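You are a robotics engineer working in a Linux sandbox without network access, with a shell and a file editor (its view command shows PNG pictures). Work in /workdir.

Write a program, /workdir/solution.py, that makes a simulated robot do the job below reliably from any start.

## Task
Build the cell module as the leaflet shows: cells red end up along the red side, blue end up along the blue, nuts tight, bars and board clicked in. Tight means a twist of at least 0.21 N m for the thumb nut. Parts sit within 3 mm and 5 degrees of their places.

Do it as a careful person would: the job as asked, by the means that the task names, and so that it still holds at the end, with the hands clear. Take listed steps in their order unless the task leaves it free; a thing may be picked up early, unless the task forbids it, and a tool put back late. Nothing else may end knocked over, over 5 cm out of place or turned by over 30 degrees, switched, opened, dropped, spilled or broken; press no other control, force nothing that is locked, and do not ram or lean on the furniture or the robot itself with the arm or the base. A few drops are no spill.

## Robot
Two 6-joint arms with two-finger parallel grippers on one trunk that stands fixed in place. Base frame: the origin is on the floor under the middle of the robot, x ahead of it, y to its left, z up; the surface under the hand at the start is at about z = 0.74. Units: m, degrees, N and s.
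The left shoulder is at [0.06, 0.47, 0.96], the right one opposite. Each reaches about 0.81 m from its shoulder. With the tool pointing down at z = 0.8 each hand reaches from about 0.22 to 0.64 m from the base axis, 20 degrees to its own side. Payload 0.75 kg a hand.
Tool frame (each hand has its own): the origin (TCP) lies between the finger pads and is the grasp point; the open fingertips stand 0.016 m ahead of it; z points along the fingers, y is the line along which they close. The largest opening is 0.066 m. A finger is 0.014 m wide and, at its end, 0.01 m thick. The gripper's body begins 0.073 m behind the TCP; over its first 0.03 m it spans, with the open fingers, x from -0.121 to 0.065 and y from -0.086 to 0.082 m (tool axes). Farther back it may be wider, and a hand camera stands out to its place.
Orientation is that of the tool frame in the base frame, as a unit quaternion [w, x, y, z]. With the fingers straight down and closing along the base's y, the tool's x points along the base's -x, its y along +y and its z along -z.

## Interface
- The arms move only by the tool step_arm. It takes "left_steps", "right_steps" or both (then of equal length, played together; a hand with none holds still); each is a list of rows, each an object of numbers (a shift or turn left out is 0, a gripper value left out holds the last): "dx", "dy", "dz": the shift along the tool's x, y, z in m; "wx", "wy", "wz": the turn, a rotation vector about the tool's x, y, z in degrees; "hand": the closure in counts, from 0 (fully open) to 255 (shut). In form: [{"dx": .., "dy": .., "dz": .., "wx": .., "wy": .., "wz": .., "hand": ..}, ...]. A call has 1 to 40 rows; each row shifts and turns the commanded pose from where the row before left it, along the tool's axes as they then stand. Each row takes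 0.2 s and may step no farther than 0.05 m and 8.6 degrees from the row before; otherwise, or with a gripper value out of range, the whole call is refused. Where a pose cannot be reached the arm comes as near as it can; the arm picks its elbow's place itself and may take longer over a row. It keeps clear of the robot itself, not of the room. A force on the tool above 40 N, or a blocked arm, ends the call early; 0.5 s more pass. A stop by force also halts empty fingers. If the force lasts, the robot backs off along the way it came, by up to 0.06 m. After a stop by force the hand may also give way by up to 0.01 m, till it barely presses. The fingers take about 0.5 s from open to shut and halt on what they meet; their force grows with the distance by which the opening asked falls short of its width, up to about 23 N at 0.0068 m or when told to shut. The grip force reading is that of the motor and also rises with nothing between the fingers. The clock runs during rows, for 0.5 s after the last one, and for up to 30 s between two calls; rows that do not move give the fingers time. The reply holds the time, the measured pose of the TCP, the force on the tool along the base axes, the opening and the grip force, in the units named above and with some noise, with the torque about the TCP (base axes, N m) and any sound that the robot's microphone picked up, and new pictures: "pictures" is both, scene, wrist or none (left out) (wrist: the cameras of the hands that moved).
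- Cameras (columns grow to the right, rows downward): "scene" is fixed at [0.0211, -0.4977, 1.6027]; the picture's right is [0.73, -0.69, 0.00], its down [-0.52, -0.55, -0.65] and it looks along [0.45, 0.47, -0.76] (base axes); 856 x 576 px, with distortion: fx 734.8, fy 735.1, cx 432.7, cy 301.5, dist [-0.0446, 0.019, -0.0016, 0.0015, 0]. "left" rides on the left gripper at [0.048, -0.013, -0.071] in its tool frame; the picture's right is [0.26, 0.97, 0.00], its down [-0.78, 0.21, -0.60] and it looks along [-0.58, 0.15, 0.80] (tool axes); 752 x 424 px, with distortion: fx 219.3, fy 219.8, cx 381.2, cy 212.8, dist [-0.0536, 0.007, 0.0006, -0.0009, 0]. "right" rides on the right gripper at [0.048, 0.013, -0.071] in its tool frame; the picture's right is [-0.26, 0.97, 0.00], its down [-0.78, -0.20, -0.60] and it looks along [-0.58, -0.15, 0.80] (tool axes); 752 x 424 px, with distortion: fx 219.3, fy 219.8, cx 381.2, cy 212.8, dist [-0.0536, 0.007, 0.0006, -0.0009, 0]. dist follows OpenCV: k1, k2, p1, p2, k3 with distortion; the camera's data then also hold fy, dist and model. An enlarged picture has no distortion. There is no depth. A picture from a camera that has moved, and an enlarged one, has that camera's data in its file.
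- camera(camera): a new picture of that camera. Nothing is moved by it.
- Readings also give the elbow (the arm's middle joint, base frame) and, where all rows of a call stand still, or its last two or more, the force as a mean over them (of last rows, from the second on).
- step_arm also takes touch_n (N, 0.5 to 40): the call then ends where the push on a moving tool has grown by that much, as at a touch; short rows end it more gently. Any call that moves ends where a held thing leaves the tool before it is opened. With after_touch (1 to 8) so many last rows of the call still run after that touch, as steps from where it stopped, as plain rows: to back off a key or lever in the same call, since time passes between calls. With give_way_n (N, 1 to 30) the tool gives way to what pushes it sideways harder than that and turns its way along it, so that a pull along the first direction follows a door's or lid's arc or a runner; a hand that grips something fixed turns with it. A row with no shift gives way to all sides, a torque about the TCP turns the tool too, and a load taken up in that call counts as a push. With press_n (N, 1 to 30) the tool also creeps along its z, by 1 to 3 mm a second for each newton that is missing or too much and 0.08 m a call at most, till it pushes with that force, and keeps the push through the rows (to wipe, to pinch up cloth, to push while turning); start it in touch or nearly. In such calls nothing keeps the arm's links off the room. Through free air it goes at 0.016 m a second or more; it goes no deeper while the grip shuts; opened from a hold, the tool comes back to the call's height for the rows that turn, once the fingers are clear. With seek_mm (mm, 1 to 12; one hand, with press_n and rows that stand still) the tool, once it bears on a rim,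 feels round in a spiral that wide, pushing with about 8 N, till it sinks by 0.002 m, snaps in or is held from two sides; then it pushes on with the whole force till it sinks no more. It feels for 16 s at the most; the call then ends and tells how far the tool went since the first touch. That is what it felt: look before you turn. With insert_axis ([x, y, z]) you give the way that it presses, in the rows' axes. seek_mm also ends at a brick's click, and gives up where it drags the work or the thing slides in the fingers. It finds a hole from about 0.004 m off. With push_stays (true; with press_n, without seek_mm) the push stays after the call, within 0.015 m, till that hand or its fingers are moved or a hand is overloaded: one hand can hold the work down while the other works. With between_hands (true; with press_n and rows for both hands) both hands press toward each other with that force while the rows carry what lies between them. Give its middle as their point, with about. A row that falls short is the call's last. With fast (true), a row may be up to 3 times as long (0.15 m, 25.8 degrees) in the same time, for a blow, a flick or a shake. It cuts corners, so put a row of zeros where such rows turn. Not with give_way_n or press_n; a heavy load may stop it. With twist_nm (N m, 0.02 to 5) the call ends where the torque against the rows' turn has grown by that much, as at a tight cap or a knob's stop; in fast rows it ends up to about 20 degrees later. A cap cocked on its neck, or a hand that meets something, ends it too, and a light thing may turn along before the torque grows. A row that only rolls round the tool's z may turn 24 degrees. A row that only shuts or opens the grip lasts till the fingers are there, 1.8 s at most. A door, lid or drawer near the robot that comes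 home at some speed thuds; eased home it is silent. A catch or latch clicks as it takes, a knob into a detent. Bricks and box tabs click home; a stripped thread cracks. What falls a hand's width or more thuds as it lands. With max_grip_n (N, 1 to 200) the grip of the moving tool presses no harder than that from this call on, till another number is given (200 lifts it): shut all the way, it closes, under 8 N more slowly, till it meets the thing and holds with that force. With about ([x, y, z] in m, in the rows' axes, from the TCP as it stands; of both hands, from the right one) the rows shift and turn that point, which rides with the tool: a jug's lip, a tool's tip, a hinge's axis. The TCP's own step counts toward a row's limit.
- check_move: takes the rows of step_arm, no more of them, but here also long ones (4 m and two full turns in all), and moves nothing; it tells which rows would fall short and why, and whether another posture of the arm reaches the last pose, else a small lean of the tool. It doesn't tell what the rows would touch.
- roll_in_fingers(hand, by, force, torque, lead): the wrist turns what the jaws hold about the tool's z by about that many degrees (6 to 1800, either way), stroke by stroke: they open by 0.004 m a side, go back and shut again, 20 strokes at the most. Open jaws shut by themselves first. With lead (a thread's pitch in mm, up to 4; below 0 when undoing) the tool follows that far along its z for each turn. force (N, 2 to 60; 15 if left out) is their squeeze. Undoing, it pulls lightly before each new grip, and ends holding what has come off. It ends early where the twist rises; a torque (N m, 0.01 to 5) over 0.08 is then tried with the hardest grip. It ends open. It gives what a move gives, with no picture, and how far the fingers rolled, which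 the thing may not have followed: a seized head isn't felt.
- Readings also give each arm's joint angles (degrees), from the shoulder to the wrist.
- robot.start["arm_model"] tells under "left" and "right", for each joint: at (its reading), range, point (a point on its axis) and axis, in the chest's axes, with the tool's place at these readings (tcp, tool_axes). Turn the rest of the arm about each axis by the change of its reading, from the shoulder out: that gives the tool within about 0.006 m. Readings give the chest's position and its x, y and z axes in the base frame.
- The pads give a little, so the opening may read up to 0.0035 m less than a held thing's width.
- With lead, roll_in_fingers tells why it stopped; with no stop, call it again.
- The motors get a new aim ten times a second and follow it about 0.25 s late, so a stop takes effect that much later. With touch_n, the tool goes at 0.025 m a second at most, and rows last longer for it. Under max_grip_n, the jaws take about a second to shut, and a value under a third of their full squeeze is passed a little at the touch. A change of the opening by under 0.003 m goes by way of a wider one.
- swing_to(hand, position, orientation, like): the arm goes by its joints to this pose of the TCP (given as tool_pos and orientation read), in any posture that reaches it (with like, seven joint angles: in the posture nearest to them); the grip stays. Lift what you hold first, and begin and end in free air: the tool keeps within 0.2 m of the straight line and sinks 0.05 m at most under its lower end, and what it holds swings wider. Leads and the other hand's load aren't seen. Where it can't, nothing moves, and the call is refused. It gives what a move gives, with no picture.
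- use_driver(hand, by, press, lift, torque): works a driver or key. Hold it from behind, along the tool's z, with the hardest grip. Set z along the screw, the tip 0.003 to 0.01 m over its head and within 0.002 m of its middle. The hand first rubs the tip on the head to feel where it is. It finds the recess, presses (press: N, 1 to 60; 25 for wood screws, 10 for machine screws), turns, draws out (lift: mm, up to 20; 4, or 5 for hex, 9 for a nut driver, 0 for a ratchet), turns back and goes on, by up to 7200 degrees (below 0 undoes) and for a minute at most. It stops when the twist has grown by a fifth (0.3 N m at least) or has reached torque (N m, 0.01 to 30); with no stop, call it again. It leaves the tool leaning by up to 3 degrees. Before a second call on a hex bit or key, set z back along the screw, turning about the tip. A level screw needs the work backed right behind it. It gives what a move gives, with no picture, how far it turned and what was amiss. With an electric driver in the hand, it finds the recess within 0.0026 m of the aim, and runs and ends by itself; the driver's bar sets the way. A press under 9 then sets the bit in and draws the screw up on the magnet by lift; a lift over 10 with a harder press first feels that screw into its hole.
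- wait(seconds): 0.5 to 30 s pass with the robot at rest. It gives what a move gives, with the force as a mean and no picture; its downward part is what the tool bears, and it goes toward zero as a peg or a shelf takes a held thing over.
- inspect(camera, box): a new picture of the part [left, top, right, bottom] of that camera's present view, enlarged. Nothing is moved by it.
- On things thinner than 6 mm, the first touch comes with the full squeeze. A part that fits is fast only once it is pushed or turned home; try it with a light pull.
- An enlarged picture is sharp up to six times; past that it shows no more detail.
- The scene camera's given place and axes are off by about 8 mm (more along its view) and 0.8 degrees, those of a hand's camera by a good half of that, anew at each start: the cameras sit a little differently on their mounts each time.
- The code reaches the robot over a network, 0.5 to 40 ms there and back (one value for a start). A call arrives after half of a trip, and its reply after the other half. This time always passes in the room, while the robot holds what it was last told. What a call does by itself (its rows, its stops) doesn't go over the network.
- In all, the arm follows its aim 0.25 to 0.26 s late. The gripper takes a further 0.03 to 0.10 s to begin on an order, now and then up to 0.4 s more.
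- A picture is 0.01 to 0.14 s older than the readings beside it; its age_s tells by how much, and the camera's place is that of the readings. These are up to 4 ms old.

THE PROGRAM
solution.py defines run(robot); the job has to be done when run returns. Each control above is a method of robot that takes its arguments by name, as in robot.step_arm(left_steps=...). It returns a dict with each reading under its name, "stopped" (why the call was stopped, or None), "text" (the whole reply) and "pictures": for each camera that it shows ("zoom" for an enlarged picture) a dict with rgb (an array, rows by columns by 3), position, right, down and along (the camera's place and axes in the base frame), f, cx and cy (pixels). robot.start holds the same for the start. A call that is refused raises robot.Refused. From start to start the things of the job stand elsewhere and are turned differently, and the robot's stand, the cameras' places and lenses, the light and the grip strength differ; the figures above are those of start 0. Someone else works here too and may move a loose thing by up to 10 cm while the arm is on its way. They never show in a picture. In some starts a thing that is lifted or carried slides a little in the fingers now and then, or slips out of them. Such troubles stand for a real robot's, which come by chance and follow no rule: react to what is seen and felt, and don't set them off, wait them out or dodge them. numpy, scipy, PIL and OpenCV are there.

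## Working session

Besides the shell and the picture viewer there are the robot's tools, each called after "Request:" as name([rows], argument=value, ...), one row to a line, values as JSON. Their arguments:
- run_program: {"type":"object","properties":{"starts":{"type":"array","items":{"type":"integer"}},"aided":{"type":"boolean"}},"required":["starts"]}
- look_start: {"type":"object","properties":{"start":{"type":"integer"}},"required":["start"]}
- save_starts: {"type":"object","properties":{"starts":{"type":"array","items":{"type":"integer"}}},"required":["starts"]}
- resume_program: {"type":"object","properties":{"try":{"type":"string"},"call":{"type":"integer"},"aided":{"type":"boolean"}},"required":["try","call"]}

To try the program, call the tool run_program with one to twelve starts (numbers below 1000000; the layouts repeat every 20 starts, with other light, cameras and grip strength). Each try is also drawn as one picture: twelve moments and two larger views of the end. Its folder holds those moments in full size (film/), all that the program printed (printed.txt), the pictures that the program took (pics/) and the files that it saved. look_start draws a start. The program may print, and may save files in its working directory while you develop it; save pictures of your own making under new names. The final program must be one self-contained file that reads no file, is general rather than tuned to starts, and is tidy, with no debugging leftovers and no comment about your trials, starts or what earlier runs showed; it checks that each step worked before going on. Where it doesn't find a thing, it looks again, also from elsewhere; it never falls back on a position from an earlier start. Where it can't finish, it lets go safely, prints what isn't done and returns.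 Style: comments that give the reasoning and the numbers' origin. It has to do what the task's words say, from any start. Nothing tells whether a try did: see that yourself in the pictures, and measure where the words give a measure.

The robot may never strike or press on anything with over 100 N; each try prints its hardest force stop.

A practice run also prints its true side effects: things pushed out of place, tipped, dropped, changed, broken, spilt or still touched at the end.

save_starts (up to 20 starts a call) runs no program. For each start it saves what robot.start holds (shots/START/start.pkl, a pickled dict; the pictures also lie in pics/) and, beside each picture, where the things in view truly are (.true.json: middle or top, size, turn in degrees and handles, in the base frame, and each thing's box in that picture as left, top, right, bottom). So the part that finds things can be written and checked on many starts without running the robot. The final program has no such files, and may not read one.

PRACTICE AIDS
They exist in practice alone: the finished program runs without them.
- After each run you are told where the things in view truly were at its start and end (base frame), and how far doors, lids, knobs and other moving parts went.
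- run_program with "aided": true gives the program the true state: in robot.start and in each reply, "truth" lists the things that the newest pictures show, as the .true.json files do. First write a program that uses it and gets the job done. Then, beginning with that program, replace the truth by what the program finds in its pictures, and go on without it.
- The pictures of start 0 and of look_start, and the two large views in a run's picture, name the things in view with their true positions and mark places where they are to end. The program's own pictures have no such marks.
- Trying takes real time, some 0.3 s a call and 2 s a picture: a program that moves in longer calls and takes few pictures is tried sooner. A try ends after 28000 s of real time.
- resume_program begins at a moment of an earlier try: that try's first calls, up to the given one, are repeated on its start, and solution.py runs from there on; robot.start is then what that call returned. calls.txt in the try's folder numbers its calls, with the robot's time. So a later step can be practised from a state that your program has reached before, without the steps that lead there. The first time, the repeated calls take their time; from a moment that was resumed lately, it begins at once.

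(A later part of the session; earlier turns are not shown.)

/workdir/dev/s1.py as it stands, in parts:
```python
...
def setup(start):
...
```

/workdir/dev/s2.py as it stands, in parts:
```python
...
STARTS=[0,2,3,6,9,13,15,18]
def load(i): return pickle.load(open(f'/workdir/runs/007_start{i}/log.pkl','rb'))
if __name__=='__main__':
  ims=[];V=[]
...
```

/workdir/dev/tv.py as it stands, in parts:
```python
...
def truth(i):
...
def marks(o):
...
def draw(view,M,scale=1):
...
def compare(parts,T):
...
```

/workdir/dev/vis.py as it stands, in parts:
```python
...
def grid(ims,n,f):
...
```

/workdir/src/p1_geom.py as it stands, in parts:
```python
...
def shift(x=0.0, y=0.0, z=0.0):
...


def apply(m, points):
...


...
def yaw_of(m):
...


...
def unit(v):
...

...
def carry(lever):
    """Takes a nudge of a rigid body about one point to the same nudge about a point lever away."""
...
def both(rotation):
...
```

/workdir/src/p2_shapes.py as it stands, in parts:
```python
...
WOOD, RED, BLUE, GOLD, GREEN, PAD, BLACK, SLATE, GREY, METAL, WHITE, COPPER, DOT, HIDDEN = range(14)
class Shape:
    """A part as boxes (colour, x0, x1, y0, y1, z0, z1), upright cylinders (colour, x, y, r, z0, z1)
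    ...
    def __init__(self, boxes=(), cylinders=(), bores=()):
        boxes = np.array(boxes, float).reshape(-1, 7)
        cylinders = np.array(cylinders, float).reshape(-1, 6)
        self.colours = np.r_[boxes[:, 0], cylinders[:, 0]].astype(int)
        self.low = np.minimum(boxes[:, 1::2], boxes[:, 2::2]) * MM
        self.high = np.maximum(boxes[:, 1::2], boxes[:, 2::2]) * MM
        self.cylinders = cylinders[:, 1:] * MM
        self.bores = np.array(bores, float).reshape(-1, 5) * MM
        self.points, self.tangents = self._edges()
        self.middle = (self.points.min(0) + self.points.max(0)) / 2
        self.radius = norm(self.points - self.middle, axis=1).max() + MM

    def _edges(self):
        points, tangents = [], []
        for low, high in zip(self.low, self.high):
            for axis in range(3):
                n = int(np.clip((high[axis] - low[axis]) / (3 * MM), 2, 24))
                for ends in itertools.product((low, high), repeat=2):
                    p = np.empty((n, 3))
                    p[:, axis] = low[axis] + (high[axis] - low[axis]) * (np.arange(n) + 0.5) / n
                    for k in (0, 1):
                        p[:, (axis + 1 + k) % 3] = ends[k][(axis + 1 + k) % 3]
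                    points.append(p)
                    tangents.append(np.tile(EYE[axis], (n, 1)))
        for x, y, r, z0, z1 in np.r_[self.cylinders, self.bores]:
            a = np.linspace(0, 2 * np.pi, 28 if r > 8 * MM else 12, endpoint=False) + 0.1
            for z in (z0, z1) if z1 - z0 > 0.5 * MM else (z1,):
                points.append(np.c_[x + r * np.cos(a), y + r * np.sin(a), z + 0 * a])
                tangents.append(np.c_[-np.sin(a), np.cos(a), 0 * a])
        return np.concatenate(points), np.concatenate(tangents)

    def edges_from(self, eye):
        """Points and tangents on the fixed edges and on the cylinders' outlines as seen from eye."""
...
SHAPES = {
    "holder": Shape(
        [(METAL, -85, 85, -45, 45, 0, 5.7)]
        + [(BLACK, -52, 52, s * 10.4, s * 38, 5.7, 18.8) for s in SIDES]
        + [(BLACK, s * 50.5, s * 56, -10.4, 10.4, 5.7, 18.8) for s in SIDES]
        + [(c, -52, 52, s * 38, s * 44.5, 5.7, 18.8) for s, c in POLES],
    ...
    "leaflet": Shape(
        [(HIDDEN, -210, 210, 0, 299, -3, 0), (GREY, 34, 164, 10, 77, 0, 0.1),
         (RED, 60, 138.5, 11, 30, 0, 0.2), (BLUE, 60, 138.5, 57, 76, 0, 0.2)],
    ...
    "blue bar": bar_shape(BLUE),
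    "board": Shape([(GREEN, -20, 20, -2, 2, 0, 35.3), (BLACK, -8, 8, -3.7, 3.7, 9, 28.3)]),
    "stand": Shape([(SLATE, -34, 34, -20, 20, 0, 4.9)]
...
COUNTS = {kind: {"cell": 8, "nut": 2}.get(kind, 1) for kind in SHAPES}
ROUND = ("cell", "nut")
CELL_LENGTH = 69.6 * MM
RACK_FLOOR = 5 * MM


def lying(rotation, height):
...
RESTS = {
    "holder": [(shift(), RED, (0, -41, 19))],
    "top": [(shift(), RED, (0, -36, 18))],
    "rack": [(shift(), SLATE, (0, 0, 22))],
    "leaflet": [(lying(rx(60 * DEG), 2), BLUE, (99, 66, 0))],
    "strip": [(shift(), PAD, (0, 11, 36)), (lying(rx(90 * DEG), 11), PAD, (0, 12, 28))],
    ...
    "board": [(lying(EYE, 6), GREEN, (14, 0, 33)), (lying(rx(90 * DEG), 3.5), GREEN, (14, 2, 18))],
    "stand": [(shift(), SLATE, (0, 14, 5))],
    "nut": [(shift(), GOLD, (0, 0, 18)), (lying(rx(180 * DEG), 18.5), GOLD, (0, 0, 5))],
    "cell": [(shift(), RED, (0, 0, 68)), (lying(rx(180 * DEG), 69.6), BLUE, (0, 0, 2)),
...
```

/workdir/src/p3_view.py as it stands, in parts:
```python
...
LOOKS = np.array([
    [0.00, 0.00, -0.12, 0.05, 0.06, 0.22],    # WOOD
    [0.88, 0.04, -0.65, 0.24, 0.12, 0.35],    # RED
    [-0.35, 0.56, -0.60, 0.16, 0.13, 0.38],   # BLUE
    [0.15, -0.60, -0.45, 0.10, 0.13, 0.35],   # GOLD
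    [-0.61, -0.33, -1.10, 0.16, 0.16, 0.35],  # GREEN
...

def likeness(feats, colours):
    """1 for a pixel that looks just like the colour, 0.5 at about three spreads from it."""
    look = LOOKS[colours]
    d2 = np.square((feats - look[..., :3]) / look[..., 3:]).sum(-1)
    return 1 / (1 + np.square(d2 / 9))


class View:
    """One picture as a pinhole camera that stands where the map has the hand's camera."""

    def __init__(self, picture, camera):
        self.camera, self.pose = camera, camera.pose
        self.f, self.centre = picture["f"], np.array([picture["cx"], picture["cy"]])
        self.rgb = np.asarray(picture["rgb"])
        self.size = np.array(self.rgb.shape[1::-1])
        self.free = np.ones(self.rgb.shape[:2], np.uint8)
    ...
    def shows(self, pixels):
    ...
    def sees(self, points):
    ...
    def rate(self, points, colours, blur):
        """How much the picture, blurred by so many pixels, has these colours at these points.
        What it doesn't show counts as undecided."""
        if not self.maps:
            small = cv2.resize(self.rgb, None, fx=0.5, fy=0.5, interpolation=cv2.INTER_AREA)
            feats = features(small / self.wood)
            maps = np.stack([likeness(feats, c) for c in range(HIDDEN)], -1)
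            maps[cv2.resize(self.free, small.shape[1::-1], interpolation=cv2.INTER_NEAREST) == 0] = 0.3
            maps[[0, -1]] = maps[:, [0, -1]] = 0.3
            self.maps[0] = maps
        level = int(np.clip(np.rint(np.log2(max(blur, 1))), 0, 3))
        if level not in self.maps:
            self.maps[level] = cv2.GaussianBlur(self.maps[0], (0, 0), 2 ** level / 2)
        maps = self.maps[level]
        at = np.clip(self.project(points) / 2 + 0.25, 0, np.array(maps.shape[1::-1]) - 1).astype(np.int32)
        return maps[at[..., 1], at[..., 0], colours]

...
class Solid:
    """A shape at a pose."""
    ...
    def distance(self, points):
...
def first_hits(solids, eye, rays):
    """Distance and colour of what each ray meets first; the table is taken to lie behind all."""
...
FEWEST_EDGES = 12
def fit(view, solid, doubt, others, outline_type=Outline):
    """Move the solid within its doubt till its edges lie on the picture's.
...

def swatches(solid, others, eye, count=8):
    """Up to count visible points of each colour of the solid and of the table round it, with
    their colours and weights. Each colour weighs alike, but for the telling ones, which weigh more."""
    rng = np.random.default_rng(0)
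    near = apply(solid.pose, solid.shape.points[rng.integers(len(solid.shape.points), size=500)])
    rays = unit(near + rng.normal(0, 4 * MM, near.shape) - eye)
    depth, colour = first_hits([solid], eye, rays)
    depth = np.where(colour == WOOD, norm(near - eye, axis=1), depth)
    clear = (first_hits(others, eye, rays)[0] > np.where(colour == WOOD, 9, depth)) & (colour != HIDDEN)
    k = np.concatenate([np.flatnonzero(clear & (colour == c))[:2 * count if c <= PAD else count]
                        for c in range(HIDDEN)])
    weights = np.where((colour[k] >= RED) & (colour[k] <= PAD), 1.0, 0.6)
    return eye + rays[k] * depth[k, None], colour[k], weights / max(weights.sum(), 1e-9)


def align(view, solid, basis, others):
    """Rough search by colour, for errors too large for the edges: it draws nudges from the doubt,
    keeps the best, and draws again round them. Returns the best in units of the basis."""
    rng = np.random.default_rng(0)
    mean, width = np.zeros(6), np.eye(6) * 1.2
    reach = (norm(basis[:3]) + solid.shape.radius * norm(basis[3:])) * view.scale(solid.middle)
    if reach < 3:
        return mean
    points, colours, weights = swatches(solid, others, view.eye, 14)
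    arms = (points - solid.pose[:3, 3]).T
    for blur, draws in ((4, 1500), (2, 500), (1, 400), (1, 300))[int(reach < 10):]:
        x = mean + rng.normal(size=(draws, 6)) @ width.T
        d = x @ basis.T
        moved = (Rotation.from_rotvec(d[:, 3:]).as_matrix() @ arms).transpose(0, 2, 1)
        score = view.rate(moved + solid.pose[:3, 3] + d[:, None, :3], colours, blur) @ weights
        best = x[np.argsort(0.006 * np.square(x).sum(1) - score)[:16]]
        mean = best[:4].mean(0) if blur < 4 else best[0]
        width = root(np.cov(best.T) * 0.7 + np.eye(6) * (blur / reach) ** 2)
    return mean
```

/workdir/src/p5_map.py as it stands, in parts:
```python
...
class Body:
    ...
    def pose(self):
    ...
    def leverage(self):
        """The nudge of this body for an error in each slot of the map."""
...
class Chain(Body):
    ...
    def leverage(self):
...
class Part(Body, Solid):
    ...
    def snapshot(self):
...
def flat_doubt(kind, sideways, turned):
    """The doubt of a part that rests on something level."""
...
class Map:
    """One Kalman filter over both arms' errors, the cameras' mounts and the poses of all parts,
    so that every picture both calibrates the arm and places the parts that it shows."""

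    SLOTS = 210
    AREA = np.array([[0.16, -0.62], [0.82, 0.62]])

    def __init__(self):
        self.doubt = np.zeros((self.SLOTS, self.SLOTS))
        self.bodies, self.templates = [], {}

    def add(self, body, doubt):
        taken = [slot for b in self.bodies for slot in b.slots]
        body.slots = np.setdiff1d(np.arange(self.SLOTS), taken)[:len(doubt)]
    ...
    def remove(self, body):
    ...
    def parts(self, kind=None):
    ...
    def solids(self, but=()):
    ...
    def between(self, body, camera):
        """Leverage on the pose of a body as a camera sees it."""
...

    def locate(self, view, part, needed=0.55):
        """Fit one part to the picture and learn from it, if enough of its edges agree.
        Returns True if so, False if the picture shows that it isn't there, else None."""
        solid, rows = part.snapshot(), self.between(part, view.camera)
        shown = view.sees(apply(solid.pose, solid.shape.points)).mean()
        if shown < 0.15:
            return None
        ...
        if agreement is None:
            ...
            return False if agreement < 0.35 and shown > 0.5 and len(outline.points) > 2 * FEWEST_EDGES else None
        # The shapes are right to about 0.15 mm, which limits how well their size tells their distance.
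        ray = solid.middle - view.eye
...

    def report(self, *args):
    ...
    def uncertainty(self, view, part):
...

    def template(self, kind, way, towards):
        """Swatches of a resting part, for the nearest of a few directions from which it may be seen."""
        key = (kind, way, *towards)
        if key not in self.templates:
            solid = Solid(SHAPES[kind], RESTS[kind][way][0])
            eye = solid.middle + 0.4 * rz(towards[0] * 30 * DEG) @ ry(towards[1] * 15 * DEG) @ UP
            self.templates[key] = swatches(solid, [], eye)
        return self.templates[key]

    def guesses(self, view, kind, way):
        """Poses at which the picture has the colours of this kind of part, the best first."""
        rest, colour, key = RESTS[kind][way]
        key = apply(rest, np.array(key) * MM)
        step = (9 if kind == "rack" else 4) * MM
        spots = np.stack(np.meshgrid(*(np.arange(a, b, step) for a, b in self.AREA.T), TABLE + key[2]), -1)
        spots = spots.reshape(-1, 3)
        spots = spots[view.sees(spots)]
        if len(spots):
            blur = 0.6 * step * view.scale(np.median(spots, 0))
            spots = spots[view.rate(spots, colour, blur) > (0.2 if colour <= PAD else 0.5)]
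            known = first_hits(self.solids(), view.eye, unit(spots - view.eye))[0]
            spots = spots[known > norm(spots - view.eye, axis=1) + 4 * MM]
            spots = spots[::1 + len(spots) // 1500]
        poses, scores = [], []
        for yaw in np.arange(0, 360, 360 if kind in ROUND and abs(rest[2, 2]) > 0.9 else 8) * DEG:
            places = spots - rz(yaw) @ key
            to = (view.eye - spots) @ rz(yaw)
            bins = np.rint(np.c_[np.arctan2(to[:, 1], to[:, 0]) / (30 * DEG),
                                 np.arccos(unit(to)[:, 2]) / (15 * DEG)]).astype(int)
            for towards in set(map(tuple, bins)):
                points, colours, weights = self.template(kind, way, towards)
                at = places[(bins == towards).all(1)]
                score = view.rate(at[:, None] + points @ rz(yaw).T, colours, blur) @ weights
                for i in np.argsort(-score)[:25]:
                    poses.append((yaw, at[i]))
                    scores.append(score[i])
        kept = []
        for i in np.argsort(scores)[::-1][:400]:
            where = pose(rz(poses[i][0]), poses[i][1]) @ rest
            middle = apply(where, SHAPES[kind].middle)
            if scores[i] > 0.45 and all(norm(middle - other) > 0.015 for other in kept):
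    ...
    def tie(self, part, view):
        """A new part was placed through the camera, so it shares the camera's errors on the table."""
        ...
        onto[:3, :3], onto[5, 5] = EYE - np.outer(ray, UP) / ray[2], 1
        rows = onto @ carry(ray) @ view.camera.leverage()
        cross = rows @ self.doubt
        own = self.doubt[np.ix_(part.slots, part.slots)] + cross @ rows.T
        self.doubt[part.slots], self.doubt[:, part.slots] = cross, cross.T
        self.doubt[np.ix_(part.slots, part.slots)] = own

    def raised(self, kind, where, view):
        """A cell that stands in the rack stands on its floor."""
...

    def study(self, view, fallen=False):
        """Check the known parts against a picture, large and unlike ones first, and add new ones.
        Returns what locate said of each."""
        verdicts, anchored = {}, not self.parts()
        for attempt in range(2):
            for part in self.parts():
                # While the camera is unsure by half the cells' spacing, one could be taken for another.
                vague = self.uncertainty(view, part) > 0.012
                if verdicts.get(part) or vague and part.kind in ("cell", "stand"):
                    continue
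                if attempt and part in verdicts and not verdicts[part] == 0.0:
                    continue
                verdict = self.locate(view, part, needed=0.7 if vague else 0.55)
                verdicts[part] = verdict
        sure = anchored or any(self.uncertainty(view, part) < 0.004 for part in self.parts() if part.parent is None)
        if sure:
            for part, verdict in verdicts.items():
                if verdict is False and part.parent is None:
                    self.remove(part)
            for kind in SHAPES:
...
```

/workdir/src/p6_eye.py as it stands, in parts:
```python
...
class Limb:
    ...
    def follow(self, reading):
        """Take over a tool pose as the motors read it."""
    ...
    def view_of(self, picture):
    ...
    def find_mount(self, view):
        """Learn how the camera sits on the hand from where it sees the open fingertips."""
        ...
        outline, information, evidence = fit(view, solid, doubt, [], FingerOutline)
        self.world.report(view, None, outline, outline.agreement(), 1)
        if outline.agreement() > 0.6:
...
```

View /workdir/v/a.png

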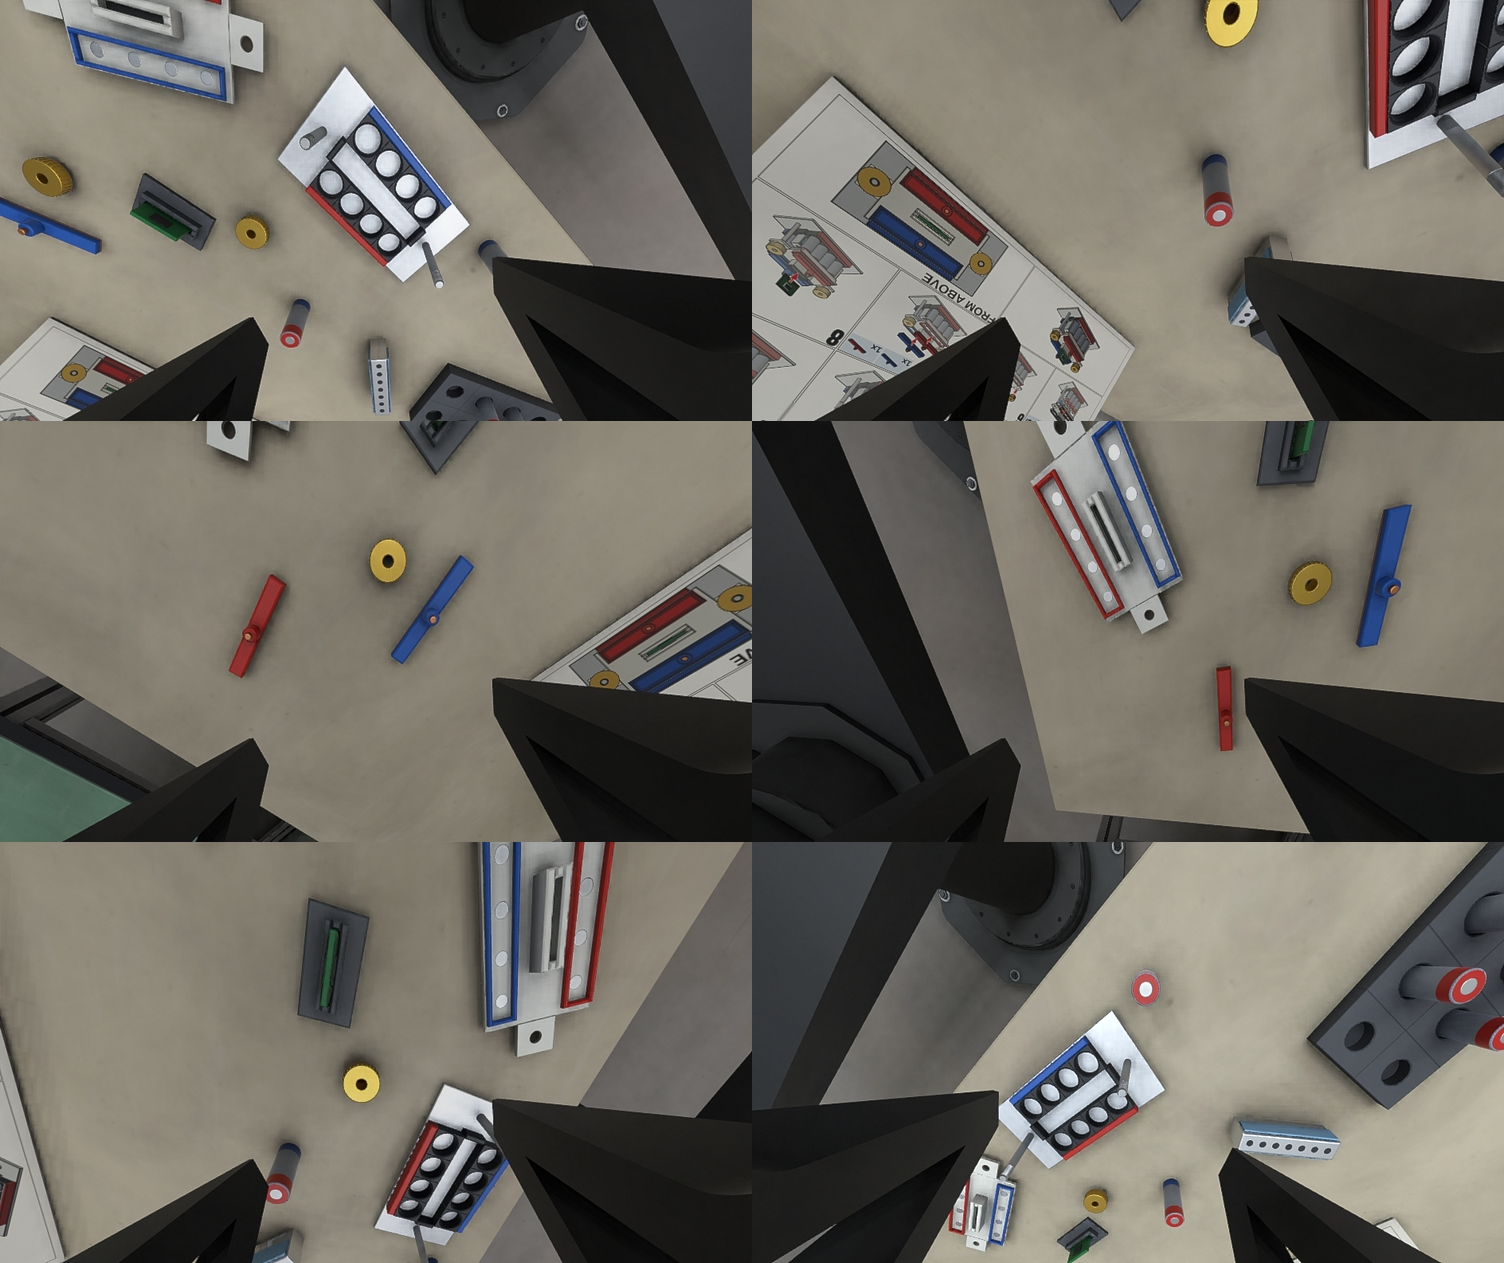

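View /workdir/start0/pics/000_scene.png

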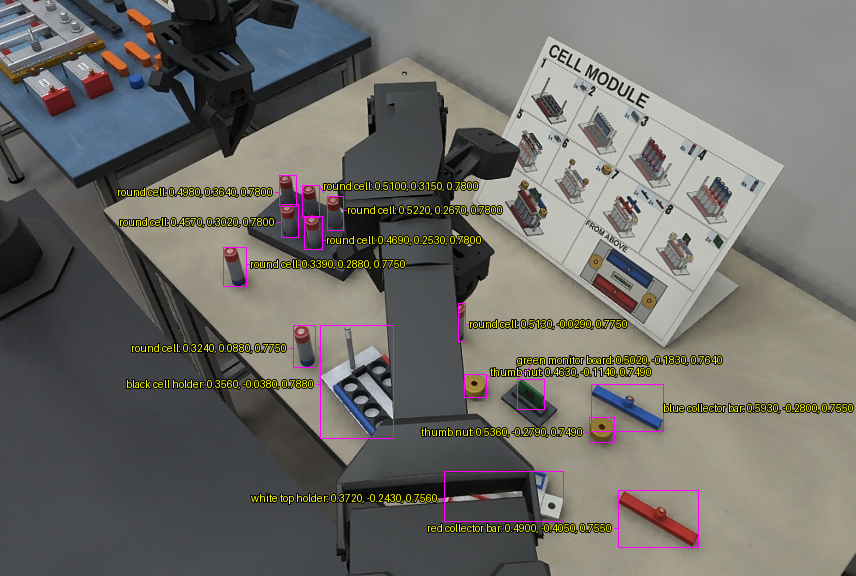

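```bash
cd /workdir && python dev/s6.py
```

```text
WOOD              11910 [-0.01  0.    0.02] [-0.02 -0.    0.01] [-0.36 -0.08  0.02]
RED     holder    2943 [0.   0.81 1.06] [-0.05  0.05  0.09] [-1.02 -0.44 -0.01]
RED     top       1337 [0.88 1.01 1.13] [-0.06  0.    0.04] [-1.11 -0.74 -0.59]
RED     red bar   3025 [0.65 0.92 1.12] [-0.06  0.05  0.09] [-0.9  -0.51 -0.31]
RED     cell      6710 [-0.    0.57  1.04] [-0.06  0.09  0.18] [-1.14 -0.44 -0.11]
BLUE    holder    2259 [-0.48 -0.37 -0.23] [0.46 0.59 0.66] [-0.97 -0.3  -0.14]
BLUE    top       1047 [-0.58 -0.47 -0.37] [0.6  0.66 0.72] [-0.91 -0.64 -0.44]
BLUE    blue bar  3127 [-0.59 -0.46 -0.26] [0.49 0.65 0.72] [-0.8  -0.36 -0.14]
BLUE    cell      830 [-0.31 -0.21 -0.  ] [-0.    0.46  0.55] [-1.31 -1.07 -0.04]
GOLD    nut       5205 [-0.11  0.13  0.21] [-0.77 -0.62 -0.24] [-0.75 -0.23  0.2 ]
GREEN   board     2622 [-0.78 -0.63 -0.48] [-0.42 -0.34 -0.23] [-1.4  -1.15 -0.55]
PAD     strip     3302 [-0.3  -0.26  0.  ] [-0.    0.26  0.29] [-0.62 -0.42 -0.03]
BLACK   holder    5953 [-0.08 -0.04  0.02] [0.05 0.13 0.18] [-1.98 -1.15 -0.42]
BLACK   board     845 [-0.64 -0.11  0.05] [-0.39 -0.04  0.07] [-1.73 -1.49 -1.32]
SLATE   rack      7740 [-0.08 -0.06  0.01] [-0.    0.16  0.18] [-1.41 -0.71 -0.06]
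SLATE   stand     5380 [-0.09 -0.07 -0.03] [0.12 0.15 0.17] [-1.3  -0.66 -0.44]
GREY    cell      7182 [-0.08 -0.05 -0.  ] [0.06 0.14 0.2 ] [-1.2  -0.67 -0.38]
METAL   holder    6916 [-0.13 -0.07 -0.  ] [0.03 0.14 0.2 ] [-0.44  0.26  0.43]
METAL   strip     4151 [-0.08 -0.06  0.01] [-0.01  0.11  0.15] [-0.44  0.08  0.32]
METAL   cell      2601 [-0.13 -0.07 -0.03] [0.1  0.13 0.16] [-0.16  0.23  0.42]
WHITE   top       4107 [-0.07 -0.05 -0.03] [0.08 0.09 0.12] [-0.38  0.16  0.29]
COPPER  red bar   39 [-0.04  0.21  0.31] [-0.24 -0.18 -0.03] [-0.15  0.    0.22]
COPPER  blue bar  33 [-0.01  0.23  0.32] [-0.26 -0.15 -0.01] [-0.52 -0.11  0.27]
DOT     strip     382 [-0.08 -0.06  0.01] [-0.01  0.15  0.17] [-0.82 -0.72 -0.1 ]
HIDDEN  top       218 [-0.08 -0.04 -0.01] [0.03 0.07 0.14] [-1.47 -0.92 -0.64]
HIDDEN  nut       342 [0.16 0.31 0.38] [-1.43 -1.05 -0.06] [-1.74 -1.27 -0.97]
[[156. 150. 134.]
 [177. 172. 155.]
 [202. 181. 160.]
 [243. 224. 200.]
 [214. 186. 157.]
 [222. 187. 152.]
 [204. 179. 144.]
 [209. 180. 151.]
 [169. 150. 124.]
 [161. 143. 118.]
 [180. 161. 138.]
 [180. 162. 138.]
 [206. 189. 166.]
 [191. 173. 152.]
 [175. 161. 137.]
 [163. 163. 151.]]
```

```bash
cd /workdir && python - <<'E'
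import re
def sub(f,a,b):
    s=open(f).read();assert s.count(a)==1,(f,a,s.count(a));open(f,'w').write(s.replace(a,b))
f='src/p2_shapes.py'
sub(f,"self.points, self.tangents = self._edges()","self.points, self.tangents, self.tints = self._edges()")
sub(f,"""        points, tangents = [], []
        for low, high in zip(self.low, self.high):""","""        points, tangents, tints = [], [], []
        for low, high, colour in zip(self.low, self.high, self.colours):""")
sub(f,"""                    tangents.append(np.tile(EYE[axis], (n, 1)))
        for x, y, r, z0, z1 in np.r_[self.cylinders, self.bores]:""","""                    tangents.append(np.tile(EYE[axis], (n, 1)))
                    tints += [colour] * n
        colours = [*self.colours[len(self.low):], *[METAL] * len(self.bores)]
        for (x, y, r, z0, z1), colour in zip(np.r_[self.cylinders, self.bores], colours):""")
sub(f,"""        return np.concatenate(points), np.concatenate(tangents)

    def edges_from""","""                tints += [colour] * len(a)
        return np.concatenate(points), np.concatenate(tangents), np.array(tints)

    def edges_from""")
sub(f,"""[(HIDDEN, -210, 210, 0, 299, -3, 0), (GREY, 34, 164, 10, 77, 0, 0.1),""","""[(HIDDEN, -210, 210, 0, 299, -3, 0), (WHITE, 12, 186, 4, 84, 0, 0.05), (GREY, 34, 164, 10, 77, 0, 0.1),""")
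sub(f,"""    "board": Shape([(GREEN, -20, 20, -2, 2, 0, 35.3), (BLACK, -8, 8, -3.7, 3.7, 9, 28.3)]),""","""    "board": Shape([(GREEN, -20, 20, -2, 2, 0, 35.3), (HIDDEN, -8, 8, -3.7, 3.7, 9, 28.3)]),""")
f='src/p3_view.py'
sub(f,"[0.00, 0.00, -0.12, 0.05, 0.06, 0.22],    # WOOD","[0.00, 0.00, -0.12, 0.03, 0.035, 0.24],   # WOOD")
s=open(f).read()
a=s.index("def likeness");b=s.index("class View")
s=s[:a]+'''def unlikeness(feats, colours):
    look = LOOKS[colours]
    return np.square((feats - look[..., :3]) / look[..., 3:]).sum(-1)


def likeness(feats, colours):
    """1 for a pixel that looks just like the colour, 0.5 at about three spreads from it."""
    return 1 / (1 + np.square(unlikeness(feats, colours) / 9))


'''+s[b:]
s=s.replace("""            maps = np.stack([likeness(feats, c) for c in range(HIDDEN)], -1)
""","""            off = np.stack([unlikeness(feats, c) for c in range(HIDDEN)], -1)
            maps = np.exp((off.min(-1, keepdims=True) - off) / 8) / (1 + np.square(off / 12))
""")
s=s.replace("self.maps[level] = cv2.GaussianBlur(self.maps[0], (0, 0), 2 ** level / 2)","""widened = cv2.dilate(self.maps[0], cv2.getStructuringElement(cv2.MORPH_ELLIPSE, (2 * level + 1,) * 2))
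            self.maps[level] = cv2.GaussianBlur(widened, (0, 0), 2 ** level / 2.5)""")
a=s.index("def swatches");b=s.index("def align")
s=s[:a]+'''class Swatches:
    """Some visible points well inside each colour of a solid and of the table round it."""

    def __init__(self, solid, others, eye, count, ground=True):
        rng = np.random.default_rng(0)
        edges = solid.shape.points[solid.shape.tints != HIDDEN]
        near = apply(solid.pose, edges[rng.integers(len(edges), size=400)])
        rays = unit(near + rng.normal(0, 5 * MM, near.shape) - eye)
        depth, colour = first_hits([solid], eye, rays)
        keep = (first_hits(others, eye, rays)[0] >= depth) & (colour != HIDDEN) & (ground | (colour != WOOD))
        depth = np.where(colour == WOOD, norm(near - eye, axis=1), depth)
        points, colour = (eye + rays * depth[:, None])[keep], colour[keep]
        # The vivid colours come in stripes only 3 mm wide; the others leave more room.
        margin = np.where((colour >= RED) & (colour <= PAD), 0.7 * MM, 1.6 * MM)
        for step in (1, 1, 1), (1, -1, -1), (-1, 1, -1), (-1, -1, 1):
            colour[first_hits([solid], eye, unit(points + np.outer(margin, step) - eye))[1] != colour] = HIDDEN
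        groups = [np.flatnonzero(colour == c)[:count] for c in range(HIDDEN) if (colour == c).sum() > 2]
        k = np.concatenate(groups + [np.zeros(0, int)])
        self.points, self.colours = points[k], colour[k]
        member = self.colours[:, None] == np.unique(self.colours)
        self.means = member / np.maximum(member.sum(0), 1)

    def score(self, rates):
        """Every colour has to be there, so their shares count by their geometric mean."""
        return np.exp(np.log(rates @ self.means + 0.02).sum(-1) / max(self.means.shape[1], 2))


'''+s[b:]
s=s.replace("""    points, colours, weights = swatches(solid, others, view.eye, 14)
    arms = (points - solid.pose[:3, 3]).T
""","""    swatches = Swatches(solid, others, view.eye, 20)
    arms = (swatches.points - solid.pose[:3, 3]).T
""")
s=s.replace("score = view.rate(moved + solid.pose[:3, 3] + d[:, None, :3], colours, blur) @ weights","score = swatches.score(view.rate(moved + solid.pose[:3, 3] + d[:, None, :3], swatches.colours, blur))")
open(f,'w').write(s)

f='src/p5_map.py'
s=open(f).read()
a=s.index("    def template");b=s.index("    def tie")
s=s[:a]+'''    def template(self, kind, way, towards):
        """Swatches of a resting part, for the nearest of a few directions from which it may be seen."""
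        key = (kind, way, *towards)
        if key not in self.templates:
            solid = Solid(SHAPES[kind], RESTS[kind][way][0])
            eye = solid.middle + 0.4 * rz(towards[0] * 30 * DEG) @ ry(towards[1] * 15 * DEG) @ UP
            # A cell may stand in the rack, and the board in its stand, which hide their feet.
            housed = way == 0 and kind in ("cell", "board")
            cover = [Solid(COLLAR, shift())] if housed else []
            self.templates[key] = Swatches(solid, cover, eye, 12, ground=not housed)
        return self.templates[key]

    def guesses(self, view, kind, way):
        """Poses at which the picture has the colours of this kind of part, the best first."""
        rest, colour, key = RESTS[kind][way]
        key = apply(rest, np.array(key) * MM)
        upright = kind in ROUND and abs(rest[2, 2]) > 0.9
        step = (8 if kind == "rack" else 2 if upright else 4) * MM
        spots = np.stack(np.meshgrid(*(np.arange(a, b, step) for a, b in self.AREA.T), TABLE + key[2]), -1)
        spots = spots[view.sees(spots)]
        blur = 0.7 * step * view.f / (view.eye[2] - TABLE)
        spots = spots[view.rate(spots, colour, blur) > 0.45]
        known = first_hits(self.solids(), view.eye, unit(spots - view.eye))[0]
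        spots = spots[known > norm(spots - view.eye, axis=1) + 4 * MM]
        to = unit(view.eye - spots)
        bins = np.rint(np.c_[np.arctan2(to[:, 1], to[:, 0]) / (30 * DEG), np.arccos(to[:, 2]) / (15 * DEG)])
        found = []
        for azimuth, slant in np.unique(bins, axis=0):
            here = spots[(bins == (azimuth, slant)).all(1)]
            for yaw in np.arange(0, 360, 360 if upright else 6):
                swatches, axes = self.template(kind, way, (round(azimuth - yaw / 30) % 12, slant)), rz(yaw * DEG)
                points = here[:, None] + (swatches.points - key) @ axes.T
                scores = swatches.score(view.rate(points, swatches.colours, blur))
                found += [(scores[i], pose(axes, here[i] - axes @ key) @ rest)
                          for i in np.argsort(-scores)[:400 if upright else 4] if scores[i] > 0.45]
        kept = []
        for score, where in sorted(found, key=lambda guess: -guess[0]):
            middle = apply(where, SHAPES[kind].middle)
            if all(norm(middle - other) > 0.018 for other in kept):
                kept.append(middle)
                yield score, where

    def discover(self, view, kind, fallen, unsettled):
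        """Add the parts of this kind that the picture shows and the map lacks."""
        for way in range(len(RESTS[kind]) if fallen else min(len(RESTS[kind]), 1)):
            failures = 0
            for score, where in self.guesses(view, kind, way) if self.lacks(kind) else ():
                where = self.raised(kind, where, view)
                middle = apply(where, SHAPES[kind].middle)[None]
                if any(p.distance(middle)[0] < (0.04 if p in unsettled and p.kind == kind else 4 * MM)
                       for p in self.parts() if p.kind not in ("rack", "stand")):
                    continue
                part = self.add(Part(kind, where), flat_doubt(kind, 4 * MM, 4 * DEG))
                part.score = score
                self.tie(part, view)
                new = [part]
                if kind == "board" and way == 0 and self.lacks("stand"):
                    new.append(self.add(Part("stand", shift(z=-6 * MM)), flat_doubt("stand", MM, DEG)))
                    new[1].parent = part
                if self.locate(view, part, new=True):
                    for other in new[1:]:
                        self.rebase(other, None)
                else:
                    failures += 1
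                    for body in new:
                        self.remove(body)
                if failures > 3 or not self.lacks(kind):
                    break

    def lacks(self, kind):
        return COUNTS[kind] - len(self.parts(kind))

    def rebase(self, part, parent):
        """Let a part ride with another parent, staying where it is and as well known as it is."""
        rows, where = part.leverage(), part.pose
        if parent is not None:
            rows = both(parent.pose[:3, :3].T) @ self.between(part, parent)
            where = inv(parent.pose) @ where
        part.parent, part.local = parent, where
        self.derive(part, rows, 0)

    def derive(self, part, rows, own):
        cross = rows @ self.doubt
        self.doubt[part.slots], self.doubt[:, part.slots] = cross, cross.T
        self.doubt[np.ix_(part.slots, part.slots)] = own + cross @ rows.T

'''+s[b:]
s=s.replace('''        rows = onto @ carry(ray) @ view.camera.leverage()
        cross = rows @ self.doubt
        own = self.doubt[np.ix_(part.slots, part.slots)] + cross @ rows.T
        self.doubt[part.slots], self.doubt[:, part.slots] = cross, cross.T
        self.doubt[np.ix_(part.slots, part.slots)] = own
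''','''        self.derive(part, onto @ carry(ray) @ view.camera.leverage(), self.doubt[np.ix_(part.slots, part.slots)])
''')
a=s.index("    def study")
s=s[:a]+'''    def study(self, view, fallen=False):
        """Check the known parts against a picture, large and unlike ones first, drop the loose ones
        that are gone, and add new ones. Returns the parts that it confirmed."""
        verdicts, tried = {}, {}
        for part in 2 * self.parts():
            unsure = self.uncertainty(view, part)
            # While the camera is unsure by a good part of the cells' spacing, one could pass for another.
            vague = unsure > 0.012 and part.kind in ("cell", "stand")
            if not (vague or verdicts.get(part) or unsure > 0.6 * tried.get(part, np.inf)):
                verdicts[part], tried[part] = self.locate(view, part), unsure
        unsettled = [part for part in self.parts() if self.uncertainty(view, part) > 0.008]
        for part, verdict in verdicts.items():
            if verdict is False and part.parent is None and part not in unsettled:
                self.remove(part)
        known = self.parts()
        for kind in RESTS:
            self.discover(view, kind, fallen, unsettled)
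        return [part for part in self.parts() if verdicts.get(part) or part not in known]
'''
a=s.index("    def locate");b=s.index("        # The shapes are right")
s=s[:a]+'''    def locate(self, view, part, new=False):
        """Fit one part to the picture and learn from it, if enough of its edges and colours agree.
        Returns True if so, False if the picture shows that it isn't there, else None."""
        solid, rows, others = part.snapshot(), self.between(part, view.camera), self.solids(but=[part])
        shown = view.sees(apply(solid.pose, solid.shape.points[solid.shape.tints != HIDDEN])).mean()
        if shown < (0.5 if new else 0.15):
            return None
        outline, information, evidence = fit(view, solid, rows @ self.doubt @ rows.T, others)
        if len(outline.points) < FEWEST_EDGES:
            return None
        agreement, merit = outline.agreement(), Swatches(solid, others, view.eye, 30).merit(view)
        self.report(view, part, outline, agreement, shown, merit)
        strict = new or self.uncertainty(view, part) > 0.012
        if agreement < (0.7 if strict else 0.55) or merit < (0.55 if strict else 0.3):
            return False if min(agreement, 2 * merit) < 0.35 and shown > 0.5 else None
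'''+s[b:]
s=s.replace("AREA = np.array([[0.16, -0.62], [0.82, 0.62]])","AREA = np.array([[0.2, -0.64], [0.84, 0.64]])")
open(f,'w').write(s)
sub('src/p3_view.py','''max(self.means.shape[1], 2))
''','''max(self.means.shape[1], 2))

    def merit(self, view):
        """The score over the points that a picture shows."""
        shown = view.sees(self.points)
        weights = self.means * shown[:, None]
        weights = weights[:, np.count_nonzero(weights, axis=0) > 2]
        shares = view.rate(self.points, self.colours, 1) @ weights / weights.sum(0)
        return np.exp(np.log(shares + 0.02).mean()) if len(shares) else 0.5
''')
sub('src/p2_shapes.py','''    "stand": [(shift(), SLATE, (0, 14, 5))],
''','')
sub('src/p2_shapes.py','''RACK_FLOOR = 5 * MM
''','''RACK_FLOOR = 5 * MM
COLLAR = Shape([(SLATE, -30, 30, -15, 15, 0, 15)])
''')
sub('src/p6_eye.py',"outline.agreement(), 1)","outline.agreement(), 1, 1)")
E
cat > dev/d1.py <<'E'
from s2 import *
import sys
def go(i,verbose):
    st,log=load(i);W,A=setup(st);T=truth(i);ims=[];t0=time.time()
    for n,(s,pic,_,op) in enumerate(log):
        M=[];R=[]
        def rep(view,part,o,ag,shown,me):
            M.append(marks(o))
            if part is not None and (getattr(part,'score',0) or ag<.7 or me<.55): R.append('%s%s=%.2f/%.2f'%(part.kind,'(%.2f)'%part.score if getattr(part,'score',0) else '',ag,me));part.score=0
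        W.report=rep;t=time.time();a=A[s];a.other.follow(op);v=a.view_of(pic)
        if n%5==0: a.find_mount(v)
        r=W.study(v)
        if verbose: print(n,s[0],'%.1fs'%(time.time()-t),len(r),' '.join(R))
        ims.append(draw(v,M))
    print(i,'%.0fs'%(time.time()-t0),'LACK',{k:W.lacks(k) for k in SHAPES if W.lacks(k)},compare(W.parts(),T),[(p.pose[:2,3].round(2),round(yaw_of(p.pose)/DEG)) for p in W.parts('leaflet')])
    if verbose: grid(ims[:6],2,'v/a.png');grid(ims[6:],2,'v/b.png')
if __name__=='__main__':
  if len(sys.argv)>1: go(int(sys.argv[1]),1)
  else:
    for i in STARTS: go(i,0)
E
OMP_NUM_THREADS=1 python dev/d1.py 0
```

```text
0 r 7.7s 10 holder(0.97)=0.99/0.99 top(0.48)=0.05/0.29 top(0.46)=0.00/0.15 rack(0.88)=0.28/0.81 rack(0.85)=0.17/0.69 rack(0.83)=0.72/0.83 strip(0.92)=0.80/0.85 red bar(0.78)=0.23/0.48 red bar(0.73)=0.71/0.67 blue bar(0.99)=0.98/0.99 board(1.00)=0.90/0.96 nut(0.96)=0.97/1.01 nut(0.95)=1.00/1.02 cell(0.87)=1.00/0.94 cell(0.51)=0.26/0.26
1 r 2.7s 3 rack=0.02/0.24 strip=0.48/0.91 red bar=0.19/0.80 top(0.68)=0.26/0.45 top(0.64)=0.07/0.35 top(0.63)=0.08/0.42 top(0.63)=0.09/0.43 leaflet(1.01)=0.00/1.02 leaflet(1.01)=0.00/1.02 leaflet(1.01)=0.00/0.69 leaflet(1.01)=0.00/1.02 red bar(0.92)=0.26/0.68 red bar(0.85)=0.18/0.48 red bar(0.84)=0.53/0.54 red bar(0.84)=0.48/0.38 cell(0.91)=0.21/0.26 cell(0.89)=0.20/0.24 cell(0.70)=0.18/0.26 cell(0.70)=0.04/0.33
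2 r 1.4s 4 top(0.58)=0.21/0.52 top(0.52)=0.06/0.64 top(0.51)=0.27/0.55 red bar(0.98)=0.96/1.01 cell(0.61)=0.13/0.16 cell(0.58)=0.10/0.15 cell(0.56)=0.18/0.15
3 r 1.4s 6 top(0.89)=0.99/0.98 leaflet(1.01)=0.01/0.19 leaflet(1.01)=0.01/0.18 leaflet(1.01)=0.18/1.02 leaflet(1.00)=0.01/0.18
4 r 1.6s 7 strip=0.57/0.47 leaflet(1.01)=0.00/1.02 leaflet(0.99)=0.00/1.02 cell(0.72)=0.19/0.30 cell(0.71)=0.17/0.31 cell(0.71)=0.18/0.29 cell(0.65)=0.22/0.31
5 l 1.5s 8 rack=0.46/0.73 leaflet(1.01)=0.07/0.20 cell(0.74)=0.98/0.36 cell(0.60)=0.67/0.66 cell(0.59)=0.88/0.98 cell(0.53)=0.20/0.17
6 l 1.4s 5 strip=0.66/0.79 cell(0.84)=0.17/0.25 cell(0.75)=0.14/0.22 cell(0.65)=0.23/0.26 cell(0.64)=0.22/0.27
7 l 2.3s 3 rack=0.20/0.67 strip=0.32/0.61 rack(0.97)=0.95/0.81 leaflet(0.94)=0.02/0.19 leaflet(0.93)=0.00/0.27 leaflet(0.92)=0.00/0.54 leaflet(0.91)=0.03/0.43 cell(0.51)=0.93/0.74 cell(0.47)=0.86/0.85
8 l 0.6s 5 cell(0.69)=0.87/0.76 cell(0.59)=0.94/0.89
9 l 1.3s 6 strip=0.60/0.79 leaflet(1.01)=0.06/0.14 cell(0.68)=0.25/0.28 cell(0.66)=0.17/0.27 cell(0.64)=0.08/0.28 cell(0.60)=0.14/0.26
0 22s LACK {'leaflet': 1, 'cell': 2} holder:1.0 top:1.3 rack:1.1 strip:12.7 red bar:1.7 blue bar:1.0 board:1.3 stand:1.1 nut:1.0 nut:0.6 cell:1.0 cell:1.4 cell:1.4 cell:1.0 cell:0.8 cell:0.9 | gauge 2.7mm -0.05deg []
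```

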